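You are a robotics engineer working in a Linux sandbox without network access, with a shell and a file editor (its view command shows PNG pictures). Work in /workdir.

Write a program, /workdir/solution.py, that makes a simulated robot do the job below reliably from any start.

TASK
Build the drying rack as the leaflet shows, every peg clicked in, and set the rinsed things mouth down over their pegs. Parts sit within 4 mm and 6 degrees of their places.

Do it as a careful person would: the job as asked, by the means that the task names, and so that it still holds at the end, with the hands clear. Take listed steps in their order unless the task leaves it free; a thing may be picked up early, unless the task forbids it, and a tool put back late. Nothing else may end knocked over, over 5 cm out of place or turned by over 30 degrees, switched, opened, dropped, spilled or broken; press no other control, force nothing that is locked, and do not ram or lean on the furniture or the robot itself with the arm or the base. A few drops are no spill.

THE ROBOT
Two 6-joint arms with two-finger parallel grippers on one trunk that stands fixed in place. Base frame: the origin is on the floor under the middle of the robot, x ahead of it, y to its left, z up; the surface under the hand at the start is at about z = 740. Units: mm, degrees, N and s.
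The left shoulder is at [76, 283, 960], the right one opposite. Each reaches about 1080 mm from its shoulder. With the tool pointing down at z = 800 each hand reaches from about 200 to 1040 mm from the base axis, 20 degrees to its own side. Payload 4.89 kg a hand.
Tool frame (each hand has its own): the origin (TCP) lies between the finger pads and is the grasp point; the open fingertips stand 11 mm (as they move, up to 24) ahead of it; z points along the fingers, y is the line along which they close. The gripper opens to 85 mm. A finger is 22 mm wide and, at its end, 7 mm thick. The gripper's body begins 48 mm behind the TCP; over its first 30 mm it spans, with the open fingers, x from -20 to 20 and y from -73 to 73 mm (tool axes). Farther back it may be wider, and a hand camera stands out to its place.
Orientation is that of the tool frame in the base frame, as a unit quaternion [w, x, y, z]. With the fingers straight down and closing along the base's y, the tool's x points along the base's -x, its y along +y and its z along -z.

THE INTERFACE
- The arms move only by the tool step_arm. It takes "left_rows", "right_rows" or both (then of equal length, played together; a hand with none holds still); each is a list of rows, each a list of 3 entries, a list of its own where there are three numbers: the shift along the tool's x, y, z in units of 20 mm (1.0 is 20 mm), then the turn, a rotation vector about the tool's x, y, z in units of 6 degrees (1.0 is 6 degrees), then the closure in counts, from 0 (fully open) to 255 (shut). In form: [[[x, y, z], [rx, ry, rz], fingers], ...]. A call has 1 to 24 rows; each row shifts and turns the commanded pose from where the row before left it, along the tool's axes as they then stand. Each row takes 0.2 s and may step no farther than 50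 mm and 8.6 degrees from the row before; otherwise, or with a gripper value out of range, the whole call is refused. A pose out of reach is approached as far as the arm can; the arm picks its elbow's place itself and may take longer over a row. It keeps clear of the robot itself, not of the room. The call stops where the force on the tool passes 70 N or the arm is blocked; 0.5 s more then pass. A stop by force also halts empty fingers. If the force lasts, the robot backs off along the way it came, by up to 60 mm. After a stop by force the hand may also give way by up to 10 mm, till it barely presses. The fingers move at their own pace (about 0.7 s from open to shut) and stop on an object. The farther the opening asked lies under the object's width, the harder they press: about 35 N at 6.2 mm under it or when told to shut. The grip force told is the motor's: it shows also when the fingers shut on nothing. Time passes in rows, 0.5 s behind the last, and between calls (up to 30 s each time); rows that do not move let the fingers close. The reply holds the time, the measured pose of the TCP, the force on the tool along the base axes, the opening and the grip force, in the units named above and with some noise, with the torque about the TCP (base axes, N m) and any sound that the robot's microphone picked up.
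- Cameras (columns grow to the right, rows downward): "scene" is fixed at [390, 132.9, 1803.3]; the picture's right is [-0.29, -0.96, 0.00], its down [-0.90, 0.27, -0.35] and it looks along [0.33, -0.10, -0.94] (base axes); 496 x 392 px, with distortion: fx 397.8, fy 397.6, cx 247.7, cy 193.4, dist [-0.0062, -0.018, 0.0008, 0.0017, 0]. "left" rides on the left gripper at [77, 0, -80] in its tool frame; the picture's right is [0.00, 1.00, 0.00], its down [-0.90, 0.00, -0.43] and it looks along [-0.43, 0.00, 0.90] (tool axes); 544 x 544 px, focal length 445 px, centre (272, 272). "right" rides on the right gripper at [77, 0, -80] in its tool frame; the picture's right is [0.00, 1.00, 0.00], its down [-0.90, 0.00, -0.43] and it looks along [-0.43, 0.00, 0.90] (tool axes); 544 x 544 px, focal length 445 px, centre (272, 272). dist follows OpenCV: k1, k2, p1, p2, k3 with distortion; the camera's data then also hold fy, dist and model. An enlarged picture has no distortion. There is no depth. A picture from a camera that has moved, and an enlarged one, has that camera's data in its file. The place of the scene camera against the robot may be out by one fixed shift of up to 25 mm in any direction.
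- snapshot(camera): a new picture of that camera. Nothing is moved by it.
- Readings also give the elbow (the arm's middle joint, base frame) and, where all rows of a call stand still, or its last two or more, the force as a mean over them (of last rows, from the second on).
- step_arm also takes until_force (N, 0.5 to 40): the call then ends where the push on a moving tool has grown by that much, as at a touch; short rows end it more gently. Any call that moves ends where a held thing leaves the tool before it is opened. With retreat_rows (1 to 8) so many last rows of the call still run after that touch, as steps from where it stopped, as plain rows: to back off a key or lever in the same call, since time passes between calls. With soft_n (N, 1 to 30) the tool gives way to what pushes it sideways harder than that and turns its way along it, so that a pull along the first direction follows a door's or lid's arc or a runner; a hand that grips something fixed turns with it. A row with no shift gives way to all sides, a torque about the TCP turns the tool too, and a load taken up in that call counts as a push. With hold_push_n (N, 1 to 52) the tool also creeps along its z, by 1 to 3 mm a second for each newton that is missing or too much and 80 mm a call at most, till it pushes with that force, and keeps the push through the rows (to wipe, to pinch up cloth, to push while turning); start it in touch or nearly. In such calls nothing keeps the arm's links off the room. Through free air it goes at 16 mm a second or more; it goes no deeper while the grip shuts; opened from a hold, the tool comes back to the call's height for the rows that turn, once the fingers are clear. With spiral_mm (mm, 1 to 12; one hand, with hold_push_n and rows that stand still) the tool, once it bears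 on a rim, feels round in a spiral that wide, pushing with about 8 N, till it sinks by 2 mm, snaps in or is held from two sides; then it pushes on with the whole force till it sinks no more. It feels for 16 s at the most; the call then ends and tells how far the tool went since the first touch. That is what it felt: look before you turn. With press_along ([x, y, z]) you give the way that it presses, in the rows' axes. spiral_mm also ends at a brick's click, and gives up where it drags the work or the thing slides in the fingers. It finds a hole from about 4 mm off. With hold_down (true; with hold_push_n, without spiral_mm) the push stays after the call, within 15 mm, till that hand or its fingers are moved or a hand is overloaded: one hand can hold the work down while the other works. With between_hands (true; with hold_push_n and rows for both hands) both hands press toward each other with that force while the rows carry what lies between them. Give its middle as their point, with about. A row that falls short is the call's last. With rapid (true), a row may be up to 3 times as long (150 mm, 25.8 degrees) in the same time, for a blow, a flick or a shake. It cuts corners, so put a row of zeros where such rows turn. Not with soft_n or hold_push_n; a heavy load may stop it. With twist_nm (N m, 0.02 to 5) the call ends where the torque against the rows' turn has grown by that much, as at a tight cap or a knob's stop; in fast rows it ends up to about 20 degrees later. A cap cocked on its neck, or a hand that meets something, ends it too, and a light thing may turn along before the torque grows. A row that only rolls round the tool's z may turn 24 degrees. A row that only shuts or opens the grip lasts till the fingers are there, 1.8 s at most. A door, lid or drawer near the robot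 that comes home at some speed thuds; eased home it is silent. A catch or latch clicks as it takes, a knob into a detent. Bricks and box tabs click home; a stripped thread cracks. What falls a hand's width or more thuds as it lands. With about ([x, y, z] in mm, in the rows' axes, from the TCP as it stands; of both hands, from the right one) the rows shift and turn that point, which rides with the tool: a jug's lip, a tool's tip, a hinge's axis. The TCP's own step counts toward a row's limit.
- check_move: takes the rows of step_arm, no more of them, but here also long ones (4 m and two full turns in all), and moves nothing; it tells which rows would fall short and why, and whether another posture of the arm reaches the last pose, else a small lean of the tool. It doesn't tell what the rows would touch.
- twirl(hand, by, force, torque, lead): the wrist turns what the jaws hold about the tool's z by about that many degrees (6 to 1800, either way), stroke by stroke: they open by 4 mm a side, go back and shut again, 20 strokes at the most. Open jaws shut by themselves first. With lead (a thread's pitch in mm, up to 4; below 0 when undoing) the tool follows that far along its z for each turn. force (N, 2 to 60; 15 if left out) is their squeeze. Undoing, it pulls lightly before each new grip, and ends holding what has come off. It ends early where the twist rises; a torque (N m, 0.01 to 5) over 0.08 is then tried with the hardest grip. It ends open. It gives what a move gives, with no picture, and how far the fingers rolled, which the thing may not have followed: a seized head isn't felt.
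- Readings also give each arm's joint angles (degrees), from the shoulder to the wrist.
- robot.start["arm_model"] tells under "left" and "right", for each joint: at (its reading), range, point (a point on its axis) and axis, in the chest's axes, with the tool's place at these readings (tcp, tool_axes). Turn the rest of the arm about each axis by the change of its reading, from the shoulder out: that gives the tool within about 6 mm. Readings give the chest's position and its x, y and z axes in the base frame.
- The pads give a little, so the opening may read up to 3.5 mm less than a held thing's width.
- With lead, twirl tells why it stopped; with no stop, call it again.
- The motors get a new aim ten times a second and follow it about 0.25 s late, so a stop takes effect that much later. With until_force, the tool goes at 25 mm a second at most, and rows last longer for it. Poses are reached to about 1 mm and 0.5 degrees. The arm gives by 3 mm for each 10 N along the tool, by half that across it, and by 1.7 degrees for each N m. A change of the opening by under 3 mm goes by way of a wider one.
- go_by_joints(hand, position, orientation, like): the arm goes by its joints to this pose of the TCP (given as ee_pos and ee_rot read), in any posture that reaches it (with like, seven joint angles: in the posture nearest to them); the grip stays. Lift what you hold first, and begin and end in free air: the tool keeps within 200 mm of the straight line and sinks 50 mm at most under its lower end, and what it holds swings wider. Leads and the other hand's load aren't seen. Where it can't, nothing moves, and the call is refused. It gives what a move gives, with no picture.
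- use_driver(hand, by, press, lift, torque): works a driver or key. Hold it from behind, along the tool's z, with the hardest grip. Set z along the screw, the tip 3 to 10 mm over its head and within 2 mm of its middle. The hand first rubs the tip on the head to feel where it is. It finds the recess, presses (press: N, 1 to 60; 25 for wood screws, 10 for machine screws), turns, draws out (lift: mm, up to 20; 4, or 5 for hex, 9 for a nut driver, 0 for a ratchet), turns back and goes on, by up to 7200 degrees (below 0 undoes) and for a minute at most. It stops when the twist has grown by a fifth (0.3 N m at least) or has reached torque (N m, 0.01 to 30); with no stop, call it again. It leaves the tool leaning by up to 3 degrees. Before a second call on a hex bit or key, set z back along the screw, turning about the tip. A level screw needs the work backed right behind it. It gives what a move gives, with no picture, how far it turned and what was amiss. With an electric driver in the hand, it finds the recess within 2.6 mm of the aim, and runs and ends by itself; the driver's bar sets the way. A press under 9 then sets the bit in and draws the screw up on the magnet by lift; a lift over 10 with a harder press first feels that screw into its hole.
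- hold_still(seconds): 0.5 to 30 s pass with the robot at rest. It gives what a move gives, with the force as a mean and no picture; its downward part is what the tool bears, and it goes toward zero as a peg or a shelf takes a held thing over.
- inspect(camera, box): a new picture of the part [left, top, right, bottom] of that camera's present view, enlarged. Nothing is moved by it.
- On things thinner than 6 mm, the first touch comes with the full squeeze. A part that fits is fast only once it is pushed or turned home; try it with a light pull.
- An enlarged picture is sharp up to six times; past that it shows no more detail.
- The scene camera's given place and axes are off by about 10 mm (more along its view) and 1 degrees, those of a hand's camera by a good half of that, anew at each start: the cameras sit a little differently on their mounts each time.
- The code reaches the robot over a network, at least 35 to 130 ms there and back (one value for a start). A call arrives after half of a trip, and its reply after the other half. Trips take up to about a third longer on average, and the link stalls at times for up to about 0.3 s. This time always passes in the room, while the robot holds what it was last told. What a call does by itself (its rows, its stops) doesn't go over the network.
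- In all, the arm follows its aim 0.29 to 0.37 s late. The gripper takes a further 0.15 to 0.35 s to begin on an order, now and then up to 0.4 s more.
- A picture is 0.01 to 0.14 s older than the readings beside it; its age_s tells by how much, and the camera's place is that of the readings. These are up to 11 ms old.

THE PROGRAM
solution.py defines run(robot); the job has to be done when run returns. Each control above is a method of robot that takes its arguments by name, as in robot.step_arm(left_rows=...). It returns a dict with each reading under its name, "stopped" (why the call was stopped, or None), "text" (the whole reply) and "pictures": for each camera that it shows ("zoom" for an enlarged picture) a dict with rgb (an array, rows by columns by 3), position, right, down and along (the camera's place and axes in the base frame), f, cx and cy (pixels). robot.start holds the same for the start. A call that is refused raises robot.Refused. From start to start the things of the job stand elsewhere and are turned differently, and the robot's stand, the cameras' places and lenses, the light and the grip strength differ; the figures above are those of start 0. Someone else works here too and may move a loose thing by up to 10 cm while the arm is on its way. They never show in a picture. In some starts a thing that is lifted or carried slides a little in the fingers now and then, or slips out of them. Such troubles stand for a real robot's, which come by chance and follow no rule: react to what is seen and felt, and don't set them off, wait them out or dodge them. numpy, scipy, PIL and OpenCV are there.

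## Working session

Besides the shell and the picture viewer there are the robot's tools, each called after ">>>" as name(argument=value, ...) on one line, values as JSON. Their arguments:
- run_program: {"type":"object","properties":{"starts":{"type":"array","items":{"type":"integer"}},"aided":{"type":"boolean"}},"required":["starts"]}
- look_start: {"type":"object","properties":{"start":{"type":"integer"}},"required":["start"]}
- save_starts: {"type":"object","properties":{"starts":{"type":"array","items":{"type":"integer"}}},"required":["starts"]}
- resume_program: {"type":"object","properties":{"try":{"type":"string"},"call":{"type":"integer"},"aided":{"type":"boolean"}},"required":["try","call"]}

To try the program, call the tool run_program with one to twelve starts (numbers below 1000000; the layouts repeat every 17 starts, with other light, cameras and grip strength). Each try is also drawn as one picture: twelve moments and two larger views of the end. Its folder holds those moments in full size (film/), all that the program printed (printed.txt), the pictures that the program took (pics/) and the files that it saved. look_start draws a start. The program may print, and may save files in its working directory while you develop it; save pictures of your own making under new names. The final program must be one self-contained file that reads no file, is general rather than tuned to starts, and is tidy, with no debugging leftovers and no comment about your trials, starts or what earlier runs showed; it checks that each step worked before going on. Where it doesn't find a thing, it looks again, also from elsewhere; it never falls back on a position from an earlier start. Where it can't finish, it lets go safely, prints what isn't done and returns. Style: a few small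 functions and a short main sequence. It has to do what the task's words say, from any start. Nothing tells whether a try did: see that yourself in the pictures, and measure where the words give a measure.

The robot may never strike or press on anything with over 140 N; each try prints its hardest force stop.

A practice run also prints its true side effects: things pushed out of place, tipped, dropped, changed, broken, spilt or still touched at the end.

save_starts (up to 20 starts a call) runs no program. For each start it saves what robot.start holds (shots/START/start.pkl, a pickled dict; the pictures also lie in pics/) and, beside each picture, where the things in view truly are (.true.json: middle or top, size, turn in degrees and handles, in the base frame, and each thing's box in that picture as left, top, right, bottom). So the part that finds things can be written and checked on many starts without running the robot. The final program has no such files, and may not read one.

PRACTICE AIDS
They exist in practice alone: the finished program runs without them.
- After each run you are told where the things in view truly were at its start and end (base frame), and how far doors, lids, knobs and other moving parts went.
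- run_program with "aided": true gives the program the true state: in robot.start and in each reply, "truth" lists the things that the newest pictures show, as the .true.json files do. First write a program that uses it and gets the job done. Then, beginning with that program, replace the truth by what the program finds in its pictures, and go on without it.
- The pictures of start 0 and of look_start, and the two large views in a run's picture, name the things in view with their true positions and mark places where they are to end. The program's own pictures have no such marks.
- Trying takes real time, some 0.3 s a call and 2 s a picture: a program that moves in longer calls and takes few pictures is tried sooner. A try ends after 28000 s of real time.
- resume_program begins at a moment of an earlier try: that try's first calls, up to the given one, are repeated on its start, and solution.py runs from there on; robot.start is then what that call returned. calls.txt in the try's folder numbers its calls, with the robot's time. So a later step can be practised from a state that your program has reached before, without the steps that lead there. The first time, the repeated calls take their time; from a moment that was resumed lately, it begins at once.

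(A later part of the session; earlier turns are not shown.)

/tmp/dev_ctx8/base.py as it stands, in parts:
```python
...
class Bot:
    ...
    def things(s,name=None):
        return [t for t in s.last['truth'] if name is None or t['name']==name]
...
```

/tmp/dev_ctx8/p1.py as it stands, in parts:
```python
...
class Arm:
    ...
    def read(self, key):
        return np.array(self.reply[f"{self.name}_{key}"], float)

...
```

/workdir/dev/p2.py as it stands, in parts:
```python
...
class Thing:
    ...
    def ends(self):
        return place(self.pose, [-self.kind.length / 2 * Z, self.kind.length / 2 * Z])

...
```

>>> run_program(starts=[200,201,202,203,204,205])

```text
start 200: the program ran to its end; ended at 1524 s after 884 calls; force stops 0; side effects: none; picture: runs/037_start200/film.png
truly, at the start (base frame, mm): drip tray middle [615.0, 12.0, 748.0], turned -90.0 degrees; peg deck middle [503.0, 337.0, 765.0], turned -14.0 degrees; rinsed bottle middle [395.0, -133.0, 780.0], turned 16.0 degrees; rinsed bottle middle [730.0, -470.0, 780.0], turned 177.0 degrees; rinsed bottle middle [517.0, -115.0, 757.0], turned 9.0 degrees; rinsed bottle middle [467.0, -302.0, 780.0], turned -14.0 degrees; measuring cup middle [640.0, -253.0, 765.0], turned -106.0 degrees; yellow funnel middle [840.0, -247.0, 768.0], turned -89.0 degrees; lens pot middle [727.0, -262.0, 762.0], turned -61.0 degrees; tall peg middle [826.0, 301.0, 771.0], turned -79.0 degrees; tall peg middle [750.0, 506.0, 771.0], turned 58.0 degrees; tall peg middle [814.0, 440.0, 771.0], turned -37.0 degrees; tall peg middle [738.0, 330.0, 764.0], turned -102.0 degrees; short peg middle [791.0, 275.0, 747.0], turned -97.0 degrees; short peg middle [508.0, 124.0, 756.0], turned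 -146.0 degrees; short peg middle [839.0, 369.0, 756.0], turned -180.0 degrees
truly, at the end (base frame, mm): drip tray middle [616.0, 13.0, 748.0], turned -90.0 degrees; peg deck middle [617.0, 14.0, 763.0], turned -90.0 degrees; rinsed bottle middle [662.0, 104.0, 804.0], turned 54.0 degrees; rinsed bottle middle [661.0, -17.0, 804.0], turned 24.0 degrees; rinsed bottle middle [662.0, -77.0, 804.0], turned -49.0 degrees; rinsed bottle middle [662.0, 43.0, 804.0], turned 105.0 degrees; measuring cup middle [577.0, 94.0, 781.0], turned -4.0 degrees; yellow funnel middle [577.0, 14.0, 788.0], turned -99.0 degrees; lens pot middle [577.0, -66.0, 778.0], turned -60.0 degrees; tall peg middle [661.0, -16.0, 783.0], turned -89.0 degrees; tall peg middle [661.0, 104.0, 783.0], turned 18.0 degrees; tall peg middle [661.0, 44.0, 783.0], turned -67.0 degrees; tall peg middle [661.0, -76.0, 783.0], turned -150.0 degrees; short peg middle [577.0, 94.0, 768.0], turned -156.0 degrees; face cloth middle [558.0, -758.0, 759.0], its own corners [[604.0, -859.0, 743.0], [611.0, -722.0, 746.0], [521.0, -630.0, 743.0], [481.0, -810.0, 744.0]], 32% lying open; job tray middle [636.0, 317.0, 749.0], turned -102.0 degrees

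start 201: the program ran to its end; ended at 1882 s after 1084 calls; force stops 0; side effects: none; picture: runs/037_start201/film.png
truly, at the start (base frame, mm): drip tray middle [568.0, -151.0, 748.0], turned 11.0 degrees; peg deck middle [642.0, 177.0, 763.0], turned -103.0 degrees; rinsed bottle middle [604.0, -395.0, 784.0], turned -95.0 degrees; rinsed bottle middle [728.0, -398.0, 784.0], turned -171.0 degrees; rinsed bottle middle [919.0, -392.0, 780.0], turned -12.0 degrees; rinsed bottle middle [470.0, -441.0, 780.0], turned 164.0 degrees; measuring cup middle [685.0, -318.0, 765.0], turned 17.0 degrees; yellow funnel middle [675.0, -593.0, 768.0], turned -20.0 degrees; lens pot middle [377.0, -181.0, 758.0], turned -3.0 degrees; tall peg middle [697.0, 5.0, 771.0], turned -172.0 degrees; tall peg middle [818.0, 313.0, 771.0], turned 135.0 degrees; tall peg middle [851.0, 120.0, 749.0], turned 108.0 degrees; tall peg middle [883.0, 149.0, 771.0], turned 102.0 degrees; short peg middle [872.0, 261.0, 747.0], turned 76.0 degrees; short peg middle [824.0, 234.0, 760.0], turned 128.0 degrees; short peg middle [852.0, 93.0, 747.0], turned 164.0 degrees
truly, at the end (base frame, mm): drip tray middle [566.0, -153.0, 748.0], turned 11.0 degrees; peg deck middle [568.0, -153.0, 763.0], turned 11.0 degrees; rinsed bottle middle [531.0, -116.0, 804.0], turned -36.0 degrees; rinsed bottle middle [589.0, -103.0, 804.0], turned 40.0 degrees; rinsed bottle middle [648.0, -93.0, 804.0], turned -37.0 degrees; rinsed bottle middle [472.0, -127.0, 804.0], turned 38.0 degrees; measuring cup middle [497.0, -207.0, 781.0], turned -156.0 degrees; yellow funnel middle [576.0, -192.0, 788.0], turned 21.0 degrees; lens pot middle [653.0, -178.0, 778.0], turned 3.0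 degrees; tall peg middle [471.0, -127.0, 783.0], turned -172.0 degrees; tall peg middle [530.0, -116.0, 783.0], turned 95.0 degrees; tall peg middle [648.0, -93.0, 783.0], turned -176.0 degrees; tall peg middle [589.0, -104.0, 783.0], turned 111.0 degrees; short peg middle [575.0, -192.0, 768.0], turned -111.0 degrees; short peg middle [497.0, -208.0, 768.0], turned 98.0 degrees; short peg middle [654.0, -177.0, 768.0], turned -45.0 degrees
Trouble: stopped in row 1 (right hand): the held thing left the tool; the commanded pose is now the measured one.
Trouble: the bottle does not go over its peg.

start 202: the program ran to its end; ended at 1525 s after 919 calls; force stops 0; side effects: none; picture: runs/037_start202/film.png
truly, at the start (base frame, mm): drip tray middle [665.0, -38.0, 748.0], turned -90.0 degrees; peg deck middle [619.0, 306.0, 764.0], turned 163.0 degrees; rinsed bottle middle [619.0, -225.0, 784.0], turned 179.0 degrees; rinsed bottle middle [660.0, -462.0, 780.0], turned -53.0 degrees; rinsed bottle middle [738.0, -485.0, 780.0], turned 74.0 degrees; rinsed bottle middle [904.0, -320.0, 780.0], turned 38.0 degrees; measuring cup middle [443.0, -21.0, 761.0], turned -80.0 degrees; yellow funnel middle [727.0, -392.0, 772.0], turned 128.0 degrees; lens pot middle [538.0, 1.0, 758.0], turned 94.0 degrees; tall peg middle [878.0, 374.0, 771.0], turned 10.0 degrees; tall peg middle [774.0, 453.0, 771.0], turned -104.0 degrees; tall peg middle [835.0, 306.0, 771.0], turned -84.0 degrees; tall peg middle [771.0, 29.0, 771.0], turned 178.0 degrees; short peg middle [830.0, 236.0, 756.0], turned -8.0 degrees; short peg middle [528.0, 91.0, 756.0], turned 0.0 degrees; short peg middle [663.0, 104.0, 747.0], turned -76.0 degrees
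truly, at the end (base frame, mm): drip tray middle [665.0, -38.0, 748.0], turned -90.0 degrees; peg deck middle [667.0, -37.0, 763.0], turned -90.0 degrees; rinsed bottle middle [711.0, 54.0, 804.0], turned 81.0 degrees; rinsed bottle middle [712.0, -8.0, 804.0], turned -107.0 degrees; rinsed bottle middle [711.0, -69.0, 804.0], turned 125.0 degrees; rinsed bottle middle [711.0, -128.0, 804.0], turned -177.0 degrees; measuring cup middle [627.0, 43.0, 781.0], turned 0.0 degrees; yellow funnel middle [628.0, -36.0, 788.0], turned 159.0 degrees; lens pot middle [627.0, -117.0, 778.0], turned -14.0 degrees; tall peg middle [710.0, -128.0, 783.0], turned -30.0 degrees; tall peg middle [711.0, -8.0, 783.0], turned -133.0 degrees; tall peg middle [711.0, -68.0, 783.0], turned -114.0 degrees; tall peg middle [711.0, 52.0, 783.0], turned 175.0 degrees; short peg middle [627.0, -37.0, 768.0], turned 23.0 degrees; short peg middle [627.0, 43.0, 768.0], turned -1.0 degrees; short peg middle [627.0, -117.0, 768.0], turned 158.0 degrees
Trouble: the fingers did not close on the thing.

start 203: the program ran to its end; ended at 1440 s after 825 calls; force stops 0; side effects: none; picture: runs/037_start203/film.png
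truly, at the start (base frame, mm): drip tray middle [615.0, -88.0, 748.0], turned -90.0 degrees; peg deck middle [602.0, 291.0, 765.0], turned 59.0 degrees; rinsed bottle middle [816.0, -372.0, 780.0], turned -74.0 degrees; rinsed bottle middle [558.0, -424.0, 784.0], turned -58.0 degrees; rinsed bottle middle [428.0, -284.0, 780.0], turned 161.0 degrees; measuring cup middle [452.0, -47.0, 761.0], turned -135.0 degrees; yellow funnel middle [629.0, -430.0, 772.0], turned 104.0 degrees; lens pot middle [461.0, -153.0, 758.0], turned 79.0 degrees; tall peg middle [746.0, 389.0, 771.0], turned -81.0 degrees; tall peg middle [792.0, 211.0, 771.0], turned -52.0 degrees; tall peg middle [454.0, 46.0, 771.0], turned -167.0 degrees; tall peg middle [721.0, 6.0, 771.0], turned 24.0 degrees; short peg middle [738.0, 124.0, 760.0], turned -6.0 degrees; short peg middle [524.0, 137.0, 760.0], turned 149.0 degrees; short peg middle [832.0, 271.0, 747.0], turned -90.0 degrees; job tray middle [635.0, -363.0, 746.0], turned -78.0 degrees
truly, at the end (base frame, mm): drip tray middle [616.0, -88.0, 748.0], turned -90.0 degrees; peg deck middle [615.0, -90.0, 763.0], turned -90.0 degrees; rinsed bottle middle [659.0, -61.0, 804.0], turned -62.0 degrees; rinsed bottle middle [659.0, -181.0, 804.0], turned -46.0 degrees; rinsed bottle middle [659.0, -121.0, 804.0], turned -102.0 degrees; rinsed bottle middle [659.0, 1.0, 804.0], turned -103.0 degrees; measuring cup middle [575.0, -9.0, 781.0], turned -134.0 degrees; yellow funnel middle [575.0, -90.0, 788.0], turned 134.0 degrees; lens pot middle [576.0, -170.0, 778.0], turned -19.0 degrees; tall peg middle [659.0, -120.0, 783.0], turned -122.0 degrees; tall peg middle [660.0, -180.0, 783.0], turned -69.0 degrees; tall peg middle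 [659.0, 0.0, 783.0], turned -145.0 degrees; tall peg middle [660.0, -60.0, 783.0], turned 24.0 degrees; short peg middle [576.0, -90.0, 768.0], turned -25.0 degrees; short peg middle [575.0, -10.0, 768.0], turned 139.0 degrees; short peg middle [576.0, -169.0, 768.0], turned 111.0 degrees

start 204: the program ran to its end; ended at 1275 s after 760 calls; force stops 0; side effects: none; picture: runs/037_start204/film.png
truly, at the start (base frame, mm): drip tray middle [665.0, -38.0, 748.0], turned -90.0 degrees; peg deck middle [615.0, 349.0, 765.0], turned -58.0 degrees; rinsed bottle middle [445.0, -407.0, 780.0], turned -134.0 degrees; rinsed bottle middle [878.0, -382.0, 780.0], turned -49.0 degrees; rinsed bottle middle [483.0, -270.0, 780.0], turned 140.0 degrees; rinsed bottle middle [798.0, -321.0, 784.0], turned 43.0 degrees; measuring cup middle [495.0, 12.0, 761.0], turned -170.0 degrees; yellow funnel middle [696.0, -398.0, 772.0], turned 33.0 degrees; lens pot middle [694.0, -283.0, 762.0], turned -43.0 degrees; tall peg middle [841.0, 439.0, 771.0], turned 168.0 degrees; tall peg middle [684.0, 143.0, 775.0], turned -65.0 degrees; tall peg middle [646.0, 116.0, 771.0], turned -172.0 degrees; tall peg middle [773.0, -146.0, 771.0], turned 44.0 degrees; short peg middle [850.0, 300.0, 756.0], turned -59.0 degrees; short peg middle [890.0, 357.0, 756.0], turned 42.0 degrees; short peg middle [817.0, 382.0, 768.0], turned 80.0 degrees
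truly, at the end (base frame, mm): drip tray middle [666.0, -38.0, 748.0], turned -90.0 degrees; peg deck middle [666.0, -40.0, 763.0], turned -90.0 degrees; rinsed bottle middle [710.0, 49.0, 804.0], turned 5.0 degrees; rinsed bottle middle [711.0, -130.0, 804.0], turned -106.0 degrees; rinsed bottle middle [711.0, -10.0, 804.0], turned 81.0 degrees; rinsed bottle middle [710.0, -71.0, 804.0], turned 176.0 degrees; measuring cup middle [626.0, 39.0, 781.0], turned 90.0 degrees; yellow funnel middle [627.0, -40.0, 788.0], turned 63.0 degrees; lens pot middle [626.0, -122.0, 778.0], turned -88.0 degrees; tall peg middle [710.0, -130.0, 783.0], turned 128.0 degrees; tall peg middle [710.0, -10.0, 783.0], turned -76.0 degrees; tall peg middle [710.0, 50.0, 783.0], turned 169.0 degrees; tall peg middle [710.0, -70.0, 783.0], turned 54.0 degrees; short peg middle [626.0, 40.0, 768.0], turned 50.0 degrees; face cloth middle [608.0, -808.0, 759.0], its own corners [[654.0, -908.0, 743.0], [661.0, -772.0, 746.0], [571.0, -680.0, 743.0], [532.0, -860.0, 744.0]], 32% lying open

start 205: the program ran to its end; ended at 1411 s after 817 calls; force stops 0; side effects: none; picture: runs/037_start205/film.png
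truly, at the start (base frame, mm): drip tray middle [615.0, -88.0, 748.0], turned -90.0 degrees; peg deck middle [502.0, 252.0, 765.0], turned -59.0 degrees; rinsed bottle middle [456.0, -382.0, 780.0], turned -82.0 degrees; rinsed bottle middle [448.0, -100.0, 780.0], turned -17.0 degrees; rinsed bottle middle [461.0, -236.0, 780.0], turned -126.0 degrees; rinsed bottle middle [687.0, -533.0, 780.0], turned 82.0 degrees; measuring cup middle [692.0, -313.0, 765.0], turned 76.0 degrees; yellow funnel middle [640.0, -404.0, 772.0], turned 120.0 degrees; lens pot middle [840.0, -476.0, 758.0], turned 138.0 degrees; tall peg middle [766.0, 320.0, 765.0], turned -79.0 degrees; tall peg middle [813.0, 193.0, 749.0], turned -74.0 degrees; tall peg middle [826.0, 222.0, 771.0], turned 98.0 degrees; tall peg middle [741.0, 141.0, 775.0], turned 169.0 degrees; short peg middle [760.0, 365.0, 756.0], turned -128.0 degrees; short peg middle [806.0, 155.0, 756.0], turned 16.0 degrees; short peg middle [844.0, 155.0, 756.0], turned 40.0 degrees
truly, at the end (base frame, mm): drip tray middle [615.0, -89.0, 748.0], turned -90.0 degrees; peg deck middle [613.0, -91.0, 763.0], turned -90.0 degrees; rinsed bottle middle [658.0, -62.0, 804.0], turned -68.0 degrees; rinsed bottle middle [658.0, -1.0, 804.0], turned -74.0 degrees; rinsed bottle middle [657.0, -121.0, 804.0], turned -144.0 degrees; rinsed bottle middle [657.0, -181.0, 804.0], turned 118.0 degrees; measuring cup middle [574.0, -11.0, 781.0], turned -17.0 degrees; yellow funnel middle [573.0, -90.0, 788.0], turned 150.0 degrees; lens pot middle [573.0, -170.0, 778.0], turned -87.0 degrees; tall peg middle [658.0, -121.0, 783.0], turned -12.0 degrees; tall peg middle [657.0, -181.0, 783.0], turned 31.0 degrees; tall peg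 middle [657.0, -61.0, 783.0], turned 68.0 degrees; tall peg middle [657.0, -1.0, 783.0], turned 159.0 degrees; short peg middle [573.0, -11.0, 768.0], turned -168.0 degrees; job tray middle [635.0, -363.0, 746.0], turned -78.0 degrees
```

```bash
cd /workdir; ls runs/037_start200 runs/037_start200/film | head -40; grep -c snap runs/037_start20*/calls.txt; head -5 runs/037_start200/calls.txt; python3 -c "
import cv2; print(cv2.imread('runs/037_start200/film.png').shape)"
```

```text
runs/037_start200:
calls.txt
film
film.png
pics
printed.txt
solution.py

runs/037_start200/film:
00_0s.png
01_45s.png
02_99s.png
03_144s.png
04_239s.png
05_346s.png
06_542s.png
07_759s.png
08_940s.png
09_1104s.png
10_1360s.png
11_1524s.png
runs/037_start200/calls.txt:78
runs/037_start201/calls.txt:127
runs/037_start202/calls.txt:102
runs/037_start203/calls.txt:80
runs/037_start204/calls.txt:78
runs/037_start205/calls.txt:78
1 3.3 s step_arm
2 4.6 s step_arm
3 4.7 s snapshot
4 9.3 s step_arm
5 9.3 s snapshot
(1000, 1280, 3)
```

View /workdir/runs/037_start201/film.png

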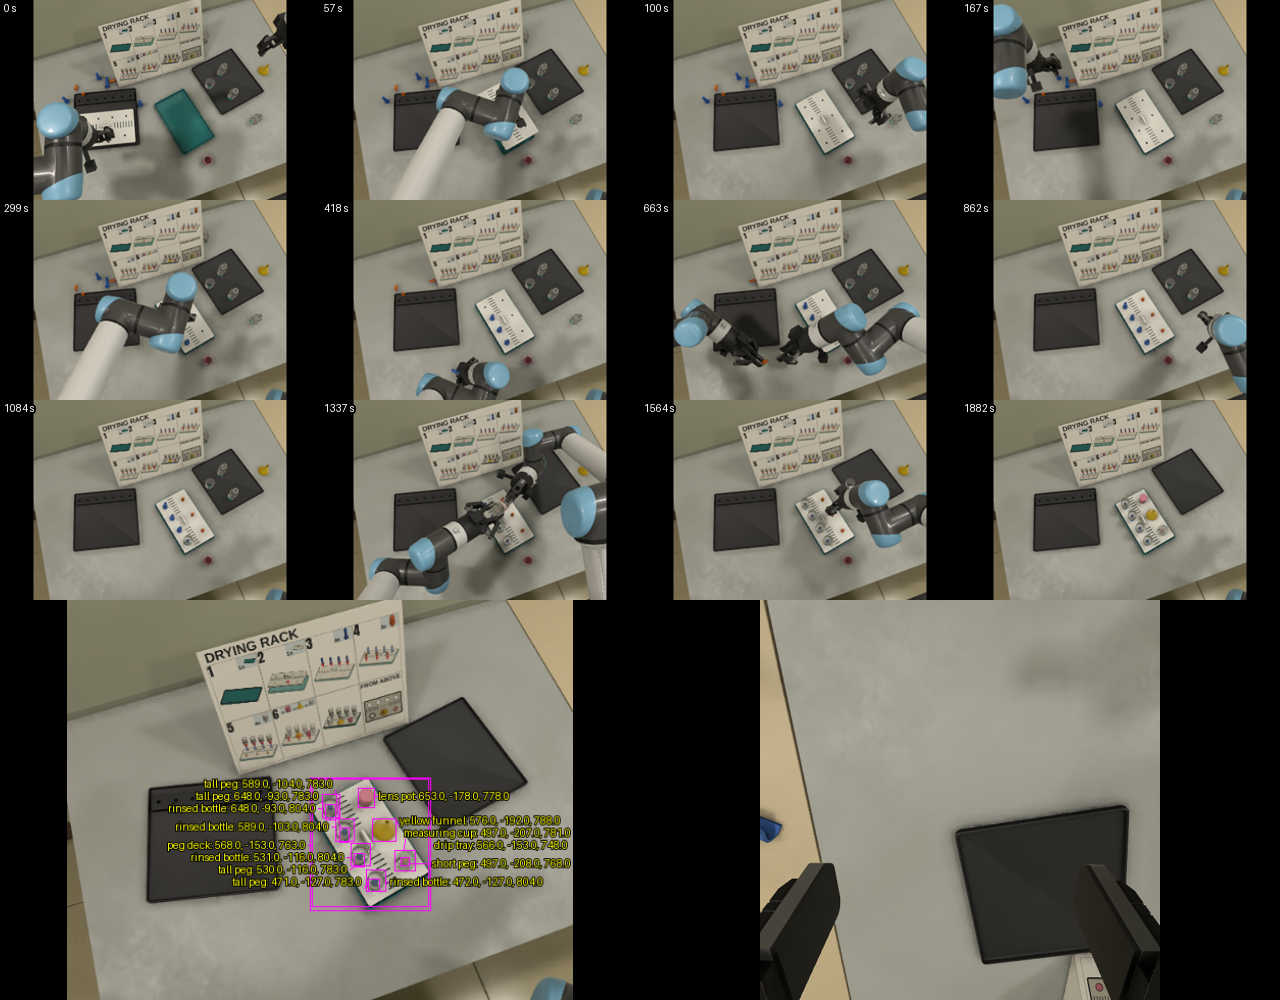

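```bash
cd /workdir; cat > dev/ends.py <<'EOF'
"montage of the end views of a run"
import sys,glob,cv2,numpy as np
ims=[]
for d in sorted(glob.glob(f'/workdir/runs/{sys.argv[1]}_*')):
    im=cv2.imread(sorted(glob.glob(d+'/film/*.png'))[-1]); im=cv2.resize(im,(620,490),interpolation=cv2.INTER_CUBIC)
    cv2.putText(im,d.split('_')[-1],(8,24),0,.8,(0,0,255),2); ims.append(im)
while len(ims)%3: ims.append(0*ims[0])
cv2.imwrite('/workdir/v/ends.png',np.vstack([np.hstack(ims[i:i+3]) for i in range(0,len(ims),3)]))
EOF
python3 dev/ends.py 037
cat > dev/fin.py <<'EOF'
import numpy as np
H={'T':[(-90,44),(-30,44),(30,44),(90,44)],'S':[(-80,-40),(0,-40),(80,-40)],'C':[(-80,-40)],'F':[(0,-40)],'P':[(80,-40)]}; H['B']=H['T']
def score(n,tray,deck,yaw,**things):
    a=np.radians(yaw); R=np.array([[np.cos(a),-np.sin(a)],[np.sin(a),np.cos(a)]]); out=[]
    for k,v in things.items():
        out.append(k+' '+'/'.join(f"{min(np.linalg.norm(np.subtract(p,deck)-R@h) for h in H[k]):.1f}" for p in v))
    print(n,'deck %.1f'%np.linalg.norm(np.subtract(deck,tray)),' '.join(out))
EOF
python3 - <<'EOF'
exec(open('/workdir/dev/fin.py').read())
score(200,(616,13),(617,14),-90,B=[(662,104),(661,-17),(662,-77),(662,43)],C=[(577,94)],F=[(577,14)],P=[(577,-66)],T=[(661,-16),(661,104),(661,44),(661,-76)],S=[(577,94)])
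score(201,(566,-153),(568,-153),11,B=[(531,-116),(589,-103),(648,-93),(472,-127)],C=[(497,-207)],F=[(576,-192)],P=[(653,-178)],T=[(471,-127),(530,-116),(648,-93),(589,-104)],S=[(575,-192),(497,-208),(654,-177)])
score(202,(665,-38),(667,-37),-90,B=[(711,54),(712,-8),(711,-69),(711,-128)],C=[(627,43)],F=[(628,-36)],P=[(627,-117)],T=[(710,-128),(711,-8),(711,-68),(711,52)],S=[(627,-37),(627,43),(627,-117)])
score(203,(616,-88),(615,-90),-90,B=[(659,-61),(659,-181),(659,-121),(659,1)],C=[(575,-9)],F=[(575,-90)],P=[(576,-170)],T=[(659,-120),(660,-180),(659,0),(660,-60)],S=[(576,-90),(575,-10),(576,-169)])
score(204,(666,-38),(666,-40),-90,B=[(710,49),(711,-130),(711,-10),(710,-71)],C=[(626,39)],F=[(627,-40)],P=[(626,-122)],T=[(710,-130),(710,-10),(710,50),(710,-70)],S=[(626,40)])
score(205,(615,-89),(613,-91),-90,B=[(658,-62),(658,-1),(657,-121),(657,-181)],C=[(574,-11)],F=[(573,-90)],P=[(573,-170)],T=[(658,-121),(657,-181),(657,-61),(657,-1)],S=[(573,-11)])
EOF
```

```text
200 deck 1.4 B 1.0/1.0/1.4/1.4 C 0.0 F 0.0 P 0.0 T 0.0/0.0/0.0/0.0 S 0.0
201 deck 2.0 B 1.0/1.1/0.4/0.7 C 0.5 F 0.5 P 1.5 T 0.3/0.5/0.4/0.1 S 0.7/0.5/0.2
202 deck 2.2 B 1.0/1.4/2.0/1.0 C 0.0 F 1.4 P 0.0 T 1.4/1.0/1.0/1.0 S 0.0/0.0/0.0
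203 deck 2.2 B 1.0/1.0/1.0/1.0 C 1.0 F 0.0 P 1.0 T 0.0/1.0/0.0/1.0 S 1.0/0.0/1.4
204 deck 2.0 B 1.0/1.0/1.0/1.0 C 1.0 F 1.0 P 2.0 T 0.0/0.0/0.0/0.0 S 0.0
205 deck 2.8 B 1.4/1.0/0.0/0.0 C 1.0 F 1.0 P 1.0 T 1.0/0.0/0.0/0.0 S 0.0
```

View /workdir/v/ends.png

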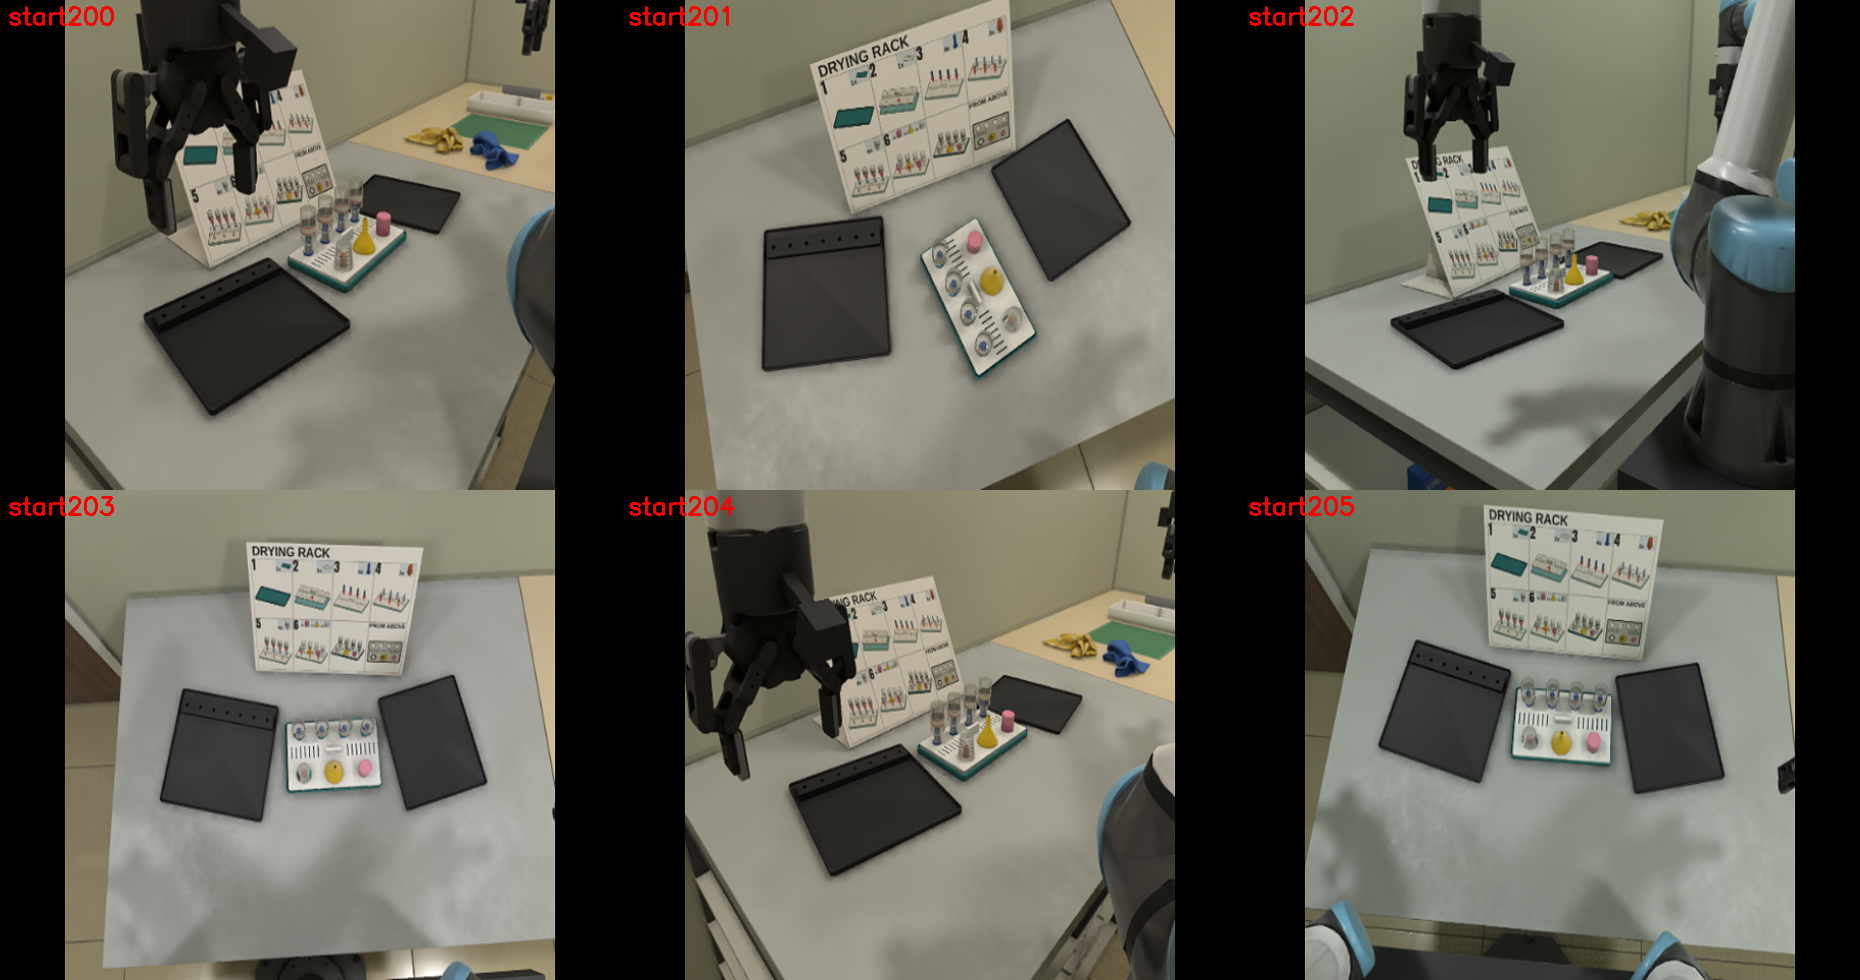

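>>> run_program(starts=[206,207,208,209,210,211])

```text
start 206: the program ran to its end; ended at 1652 s after 945 calls; force stops 0; side effects: none; picture: runs/038_start206/film.png
truly, at the start (base frame, mm): drip tray middle [715.0, -88.0, 748.0], turned -90.0 degrees; peg deck middle [602.0, 247.0, 765.0], turned 13.0 degrees; rinsed bottle middle [675.0, -547.0, 780.0], turned 153.0 degrees; rinsed bottle middle [609.0, -360.0, 784.0], turned -155.0 degrees; rinsed bottle middle [750.0, -375.0, 784.0], turned -166.0 degrees; rinsed bottle middle [701.0, -327.0, 784.0], turned 63.0 degrees; measuring cup middle [573.0, -148.0, 761.0], turned 46.0 degrees; yellow funnel middle [948.0, -388.0, 768.0], turned -131.0 degrees; lens pot middle [465.0, -108.0, 758.0], turned -95.0 degrees; tall peg middle [851.0, 389.0, 749.0], turned 2.0 degrees; tall peg middle [940.0, 196.0, 771.0], turned 98.0 degrees; tall peg middle [662.0, 108.0, 775.0], turned -45.0 degrees; tall peg middle [892.0, 199.0, 771.0], turned -135.0 degrees; short peg middle [928.0, 149.0, 756.0], turned -47.0 degrees; short peg middle [872.0, 381.0, 756.0], turned 132.0 degrees; short peg middle [825.0, -136.0, 756.0], turned 179.0 degrees
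truly, at the end (base frame, mm): drip tray middle [716.0, -88.0, 748.0], turned -90.0 degrees; peg deck middle [717.0, -90.0, 763.0], turned -90.0 degrees; rinsed bottle middle [760.0, -59.0, 804.0], turned 47.0 degrees; rinsed bottle middle [760.0, 1.0, 804.0], turned 47.0 degrees; rinsed bottle middle [762.0, -180.0, 804.0], turned 179.0 degrees; rinsed bottle middle [761.0, -120.0, 804.0], turned -29.0 degrees; measuring cup middle [675.0, -11.0, 781.0], turned -145.0 degrees; yellow funnel middle [676.0, -91.0, 788.0], turned -110.0 degrees; lens pot middle [677.0, -170.0, 778.0], turned 156.0 degrees; tall peg middle [761.0, -179.0, 783.0], turned 22.0 degrees; tall peg middle [761.0, -120.0, 783.0], turned 107.0 degrees; tall peg middle [760.0, 0.0, 783.0], turned -46.0 degrees; tall peg middle [760.0, -60.0, 783.0], turned -155.0 degrees; short peg middle [677.0, -170.0, 768.0], turned 3.0 degrees; short peg middle [677.0, -90.0, 768.0], turned 92.0 degrees; short peg middle [676.0, -10.0, 768.0], turned -171.0 degrees
Trouble: the bottle does not go over its peg.
Trouble: the bottle is not where it was seen.

start 207: the program ran to its end; ended at 1485 s after 848 calls; force stops 0; side effects: none; picture: runs/038_start207/film.png
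truly, at the start (base frame, mm): drip tray middle [615.0, -88.0, 748.0], turned -90.0 degrees; peg deck middle [581.0, 288.0, 765.0], turned 88.0 degrees; rinsed bottle middle [488.0, -215.0, 780.0], turned -21.0 degrees; rinsed bottle middle [861.0, -392.0, 780.0], turned 74.0 degrees; rinsed bottle middle [737.0, -530.0, 780.0], turned -27.0 degrees; rinsed bottle middle [354.0, -288.0, 780.0], turned -116.0 degrees; measuring cup middle [650.0, -273.0, 765.0], turned -14.0 degrees; yellow funnel middle [427.0, -325.0, 768.0], turned 153.0 degrees; lens pot middle [647.0, -525.0, 758.0], turned -157.0 degrees; tall peg middle [553.0, 93.0, 783.0], turned -8.0 degrees; tall peg middle [836.0, 224.0, 771.0], turned 85.0 degrees; tall peg middle [767.0, 401.0, 771.0], turned 179.0 degrees; tall peg middle [516.0, 133.0, 775.0], turned 36.0 degrees; short peg middle [739.0, 158.0, 762.0], turned 31.0 degrees; short peg middle [771.0, 326.0, 760.0], turned -40.0 degrees; short peg middle [728.0, 229.0, 774.0], turned 37.0 degrees
truly, at the end (base frame, mm): drip tray middle [616.0, -89.0, 748.0], turned -90.0 degrees; peg deck middle [614.0, -91.0, 763.0], turned -90.0 degrees; rinsed bottle middle [658.0, -61.0, 804.0], turned -108.0 degrees; rinsed bottle middle [658.0, -182.0, 804.0], turned 165.0 degrees; rinsed bottle middle [658.0, -120.0, 804.0], turned -133.0 degrees; rinsed bottle middle [658.0, 0.0, 804.0], turned 166.0 degrees; measuring cup middle [575.0, -9.0, 781.0], turned 104.0 degrees; yellow funnel middle [574.0, -90.0, 788.0], turned 173.0 degrees; lens pot middle [574.0, -170.0, 778.0], turned -162.0 degrees; tall peg middle [659.0, -61.0, 783.0], turned -17.0 degrees; tall peg middle [658.0, -181.0, 783.0], turned 45.0 degrees; tall peg middle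 [658.0, -121.0, 783.0], turned 139.0 degrees; tall peg middle [659.0, -1.0, 783.0], turned 36.0 degrees; short peg middle [575.0, -10.0, 768.0], turned 7.0 degrees; job tray middle [635.0, -363.0, 746.0], turned -78.0 degrees
Trouble: stopped in row 9 (left hand): the held thing left the tool; the commanded pose is now the measured one.

start 208: the program ran to its end; ended at 1387 s after 813 calls; force stops 0; side effects: none; picture: runs/038_start208/film.png
truly, at the start (base frame, mm): drip tray middle [477.0, -132.0, 748.0], turned -2.0 degrees; peg deck middle [562.0, 240.0, 765.0], turned 159.0 degrees; rinsed bottle middle [683.0, -341.0, 784.0], turned 52.0 degrees; rinsed bottle middle [740.0, -322.0, 784.0], turned -5.0 degrees; rinsed bottle middle [688.0, -493.0, 784.0], turned 1.0 degrees; rinsed bottle middle [665.0, -422.0, 784.0], turned 92.0 degrees; measuring cup middle [481.0, -290.0, 761.0], turned -74.0 degrees; yellow funnel middle [961.0, -438.0, 768.0], turned 55.0 degrees; lens pot middle [602.0, -425.0, 762.0], turned -98.0 degrees; tall peg middle [842.0, 330.0, 771.0], turned 23.0 degrees; tall peg middle [596.0, 103.0, 775.0], turned -159.0 degrees; tall peg middle [829.0, 117.0, 771.0], turned -44.0 degrees; tall peg middle [534.0, 83.0, 775.0], turned 129.0 degrees; short peg middle [893.0, 224.0, 756.0], turned -58.0 degrees; short peg middle [710.0, 350.0, 756.0], turned -43.0 degrees; short peg middle [714.0, -114.0, 756.0], turned -150.0 degrees
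truly, at the end (base frame, mm): drip tray middle [477.0, -134.0, 748.0], turned -2.0 degrees; peg deck middle [479.0, -135.0, 763.0], turned -2.0 degrees; rinsed bottle middle [452.0, -90.0, 804.0], turned 169.0 degrees; rinsed bottle middle [572.0, -94.0, 804.0], turned -115.0 degrees; rinsed bottle middle [511.0, -91.0, 804.0], turned -142.0 degrees; rinsed bottle middle [391.0, -88.0, 804.0], turned 87.0 degrees; measuring cup middle [398.0, -174.0, 781.0], turned -75.0 degrees; yellow funnel middle [480.0, -174.0, 788.0], turned -144.0 degrees; lens pot middle [559.0, -179.0, 778.0], turned -52.0 degrees; tall peg middle [571.0, -94.0, 783.0], turned -8.0 degrees; tall peg middle [451.0, -90.0, 783.0], turned -179.0 degrees; tall peg middle [511.0, -92.0, 783.0], turned -13.0 degrees; tall peg middle [391.0, -88.0, 783.0], turned 110.0 degrees; short peg middle [398.0, -172.0, 768.0], turned -103.0 degrees; job tray middle [685.0, -413.0, 746.0], turned -78.0 degrees

start 209: the program ran to its end; ended at 1451 s after 803 calls; force stops 0; side effects: none; picture: runs/038_start209/film.png
truly, at the start (base frame, mm): drip tray middle [615.0, 12.0, 748.0], turned -90.0 degrees; peg deck middle [570.0, 446.0, 765.0], turned 108.0 degrees; rinsed bottle middle [645.0, -248.0, 784.0], turned 75.0 degrees; rinsed bottle middle [803.0, -300.0, 780.0], turned 119.0 degrees; rinsed bottle middle [526.0, -449.0, 780.0], turned -18.0 degrees; rinsed bottle middle [717.0, -381.0, 780.0], turned -65.0 degrees; measuring cup middle [398.0, -291.0, 761.0], turned -4.0 degrees; yellow funnel middle [429.0, -3.0, 768.0], turned -97.0 degrees; lens pot middle [448.0, -231.0, 758.0], turned 83.0 degrees; tall peg middle [758.0, 477.0, 771.0], turned -38.0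 degrees; tall peg middle [721.0, 115.0, 771.0], turned -140.0 degrees; tall peg middle [812.0, 262.0, 771.0], turned -7.0 degrees; tall peg middle [474.0, 83.0, 771.0], turned -71.0 degrees; short peg middle [609.0, 247.0, 760.0], turned 57.0 degrees; short peg middle [592.0, 176.0, 747.0], turned 157.0 degrees; short peg middle [565.0, 247.0, 760.0], turned -105.0 degrees
truly, at the end (base frame, mm): drip tray middle [616.0, 12.0, 748.0], turned -90.0 degrees; peg deck middle [617.0, 10.0, 763.0], turned -90.0 degrees; rinsed bottle middle [662.0, 40.0, 804.0], turned 145.0 degrees; rinsed bottle middle [661.0, -80.0, 804.0], turned 122.0 degrees; rinsed bottle middle [662.0, 100.0, 804.0], turned -112.0 degrees; rinsed bottle middle [662.0, -19.0, 804.0], turned -84.0 degrees; measuring cup middle [577.0, 91.0, 781.0], turned 73.0 degrees; yellow funnel middle [578.0, 11.0, 788.0], turned -87.0 degrees; lens pot middle [577.0, -70.0, 778.0], turned -23.0 degrees; tall peg middle [661.0, -20.0, 783.0], turned -87.0 degrees; tall peg middle [661.0, 40.0, 783.0], turned -150.0 degrees; tall peg middle [661.0, -80.0, 783.0], turned -25.0 degrees; tall peg middle [662.0, 100.0, 783.0], turned -71.0 degrees; short peg middle [578.0, -69.0, 768.0], turned 122.0 degrees; short peg middle [578.0, 90.0, 768.0], turned -125.0 degrees; face cloth middle [558.0, -758.0, 759.0], its own corners [[604.0, -859.0, 743.0], [611.0, -722.0, 746.0], [521.0, -630.0, 743.0], [481.0, -810.0, 744.0]], 32% lying open

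start 210: the program ran to its end; ended at 1349 s after 766 calls; force stops 0; side effects: none; picture: runs/038_start210/film.png
truly, at the start (base frame, mm): drip tray middle [615.0, -38.0, 748.0], turned -90.0 degrees; peg deck middle [586.0, 321.0, 764.0], turned -76.0 degrees; rinsed bottle middle [560.0, -409.0, 784.0], turned 172.0 degrees; rinsed bottle middle [817.0, -387.0, 780.0], turned -42.0 degrees; rinsed bottle middle [539.0, -289.0, 784.0], turned -134.0 degrees; rinsed bottle middle [739.0, -303.0, 784.0], turned -148.0 degrees; measuring cup middle [631.0, -305.0, 765.0], turned 117.0 degrees; yellow funnel middle [464.0, -393.0, 768.0], turned 65.0 degrees; lens pot middle [411.0, -277.0, 758.0], turned -55.0 degrees; tall peg middle [797.0, 224.0, 771.0], turned -160.0 degrees; tall peg middle [531.0, 179.0, 753.0], turned 64.0 degrees; tall peg middle [789.0, 428.0, 771.0], turned -26.0 degrees; tall peg middle [837.0, 276.0, 771.0], turned 112.0 degrees; short peg middle [786.0, 388.0, 756.0], turned 65.0 degrees; short peg middle [781.0, 311.0, 756.0], turned -65.0 degrees; short peg middle [461.0, 67.0, 756.0], turned 62.0 degrees
truly, at the end (base frame, mm): drip tray middle [615.0, -38.0, 748.0], turned -90.0 degrees; peg deck middle [616.0, -39.0, 763.0], turned -90.0 degrees; rinsed bottle middle [660.0, -9.0, 804.0], turned 37.0 degrees; rinsed bottle middle [659.0, -129.0, 804.0], turned -107.0 degrees; rinsed bottle middle [660.0, 51.0, 804.0], turned 24.0 degrees; rinsed bottle middle [660.0, -69.0, 804.0], turned 8.0 degrees; measuring cup middle [575.0, 40.0, 781.0], turned 133.0 degrees; yellow funnel middle [576.0, -40.0, 788.0], turned 105.0 degrees; lens pot middle [574.0, -119.0, 778.0], turned 115.0 degrees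; tall peg middle [659.0, -9.0, 783.0], turned 169.0 degrees; tall peg middle [660.0, -129.0, 783.0], turned -137.0 degrees; tall peg middle [660.0, 51.0, 783.0], turned -56.0 degrees; tall peg middle [660.0, -69.0, 783.0], turned 82.0 degrees; short peg middle [576.0, -120.0, 768.0], turned 15.0 degrees; short peg middle [576.0, -39.0, 768.0], turned -94.0 degrees; short peg middle [576.0, 41.0, 768.0], turned 73.0 degrees

start 211: the program ran to its end; ended at 1435 s after 832 calls; force stops 0; side effects: none; picture: runs/038_start211/film.png
truly, at the start (base frame, mm): drip tray middle [665.0, -138.0, 748.0], turned -90.0 degrees; peg deck middle [585.0, 226.0, 765.0], turned -27.0 degrees; rinsed bottle middle [663.0, -568.0, 780.0], turned 61.0 degrees; rinsed bottle middle [492.0, -167.0, 780.0], turned -123.0 degrees; rinsed bottle middle [847.0, -578.0, 780.0], turned -19.0 degrees; rinsed bottle middle [875.0, -439.0, 780.0], turned -66.0 degrees; measuring cup middle [406.0, -327.0, 761.0], turned -28.0 degrees; yellow funnel middle [516.0, -313.0, 768.0], turned 23.0 degrees; lens pot middle [601.0, -425.0, 762.0], turned -167.0 degrees; tall peg middle [751.0, 351.0, 771.0], turned -12.0 degrees; tall peg middle [895.0, 178.0, 771.0], turned -137.0 degrees; tall peg middle [820.0, 176.0, 771.0], turned 91.0 degrees; tall peg middle [539.0, -3.0, 771.0], turned -127.0 degrees; short peg middle [867.0, 310.0, 756.0], turned -26.0 degrees; short peg middle [769.0, -83.0, 756.0], turned 29.0 degrees; short peg middle [877.0, 124.0, 756.0], turned 112.0 degrees
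truly, at the end (base frame, mm): drip tray middle [666.0, -138.0, 748.0], turned -90.0 degrees; peg deck middle [667.0, -140.0, 763.0], turned -90.0 degrees; rinsed bottle middle [710.0, -109.0, 804.0], turned 119.0 degrees; rinsed bottle middle [710.0, -50.0, 804.0], turned 13.0 degrees; rinsed bottle middle [711.0, -171.0, 804.0], turned 29.0 degrees; rinsed bottle middle [711.0, -231.0, 804.0], turned 86.0 degrees; measuring cup middle [626.0, -59.0, 781.0], turned 77.0 degrees; yellow funnel middle [627.0, -139.0, 788.0], turned 33.0 degrees; lens pot middle [626.0, -220.0, 778.0], turned 37.0 degrees; tall peg middle [711.0, -110.0, 783.0], turned -51.0 degrees; tall peg middle [710.0, -230.0, 783.0], turned -167.0 degrees; tall peg middle [711.0, -170.0, 783.0], turned 71.0 degrees; tall peg middle [711.0, -50.0, 783.0], turned -148.0 degrees; short peg middle [627.0, -60.0, 768.0], turned 38.0 degrees; job tray middle [685.0, -413.0, 746.0], turned 0.0 degrees
Trouble: stopped in row 10 (right hand): the held thing left the tool; the commanded pose is now the measured one.
```

```bash
cd /workdir; python3 dev/ends.py 038; python3 - <<'EOF'
exec(open('/workdir/dev/fin.py').read())
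score(206,(716,-88),(717,-90),-90,B=[(760,-59),(760,1),(762,-180),(761,-120)],C=[(675,-11)],F=[(676,-91)],P=[(677,-170)],T=[(761,-179),(761,-120),(760,0),(760,-60)],S=[(677,-170),(677,-90),(676,-10)])
score(207,(616,-89),(614,-91),-90,B=[(658,-61),(658,-182),(658,-120),(658,0)],C=[(575,-9)],F=[(574,-90)],P=[(574,-170)],T=[(659,-61),(658,-181),(658,-121),(659,-1)],S=[(575,-10)])
score(208,(477,-134),(479,-135),-2,B=[(452,-90),(572,-94),(511,-91),(391,-88)],C=[(398,-174)],F=[(480,-174)],P=[(559,-179)],T=[(571,-94),(451,-90),(511,-92),(391,-88)],S=[(398,-172)])
score(209,(616,12),(617,10),-90,B=[(662,40),(661,-80),(662,100),(662,-19)],C=[(577,91)],F=[(578,11)],P=[(577,-70)],T=[(661,-20),(661,40),(661,-80),(662,100)],S=[(578,-69),(578,90)])
score(210,(615,-38),(616,-39),-90,B=[(660,-9),(659,-129),(660,51),(660,-69)],C=[(575,40)],F=[(576,-40)],P=[(574,-119)],T=[(659,-9),(660,-129),(660,51),(660,-69)],S=[(576,-120),(576,-39),(576,41)])
score(211,(666,-138),(667,-140),-90,B=[(710,-109),(710,-50),(711,-171),(711,-231)],C=[(626,-59)],F=[(627,-139)],P=[(626,-220)],T=[(711,-110),(710,-230),(711,-170),(711,-50)],S=[(627,-60)])
EOF
```

```text
206 deck 2.2 B 1.4/1.4/1.0/0.0 C 2.2 F 1.4 P 0.0 T 1.0/0.0/1.0/1.0 S 0.0/0.0/1.0
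207 deck 2.8 B 0.0/1.0/1.0/1.0 C 2.2 F 1.0 P 1.0 T 1.0/0.0/0.0/1.0 S 1.4
208 deck 2.2 B 1.4/1.5/1.2/0.4 C 1.8 F 2.6 P 1.9 T 0.5/0.4/0.5/0.4 S 0.4
209 deck 2.2 B 1.0/0.0/1.0/1.4 C 1.0 F 1.4 P 0.0 T 0.0/0.0/0.0/1.0 S 1.4/1.0
210 deck 1.4 B 0.0/1.0/0.0/0.0 C 1.4 F 1.0 P 2.0 T 1.0/0.0/0.0/0.0 S 1.0/0.0/0.0
211 deck 2.2 B 1.4/1.0/1.0/1.0 C 1.4 F 1.0 P 1.0 T 0.0/1.0/0.0/0.0 S 0.0
```

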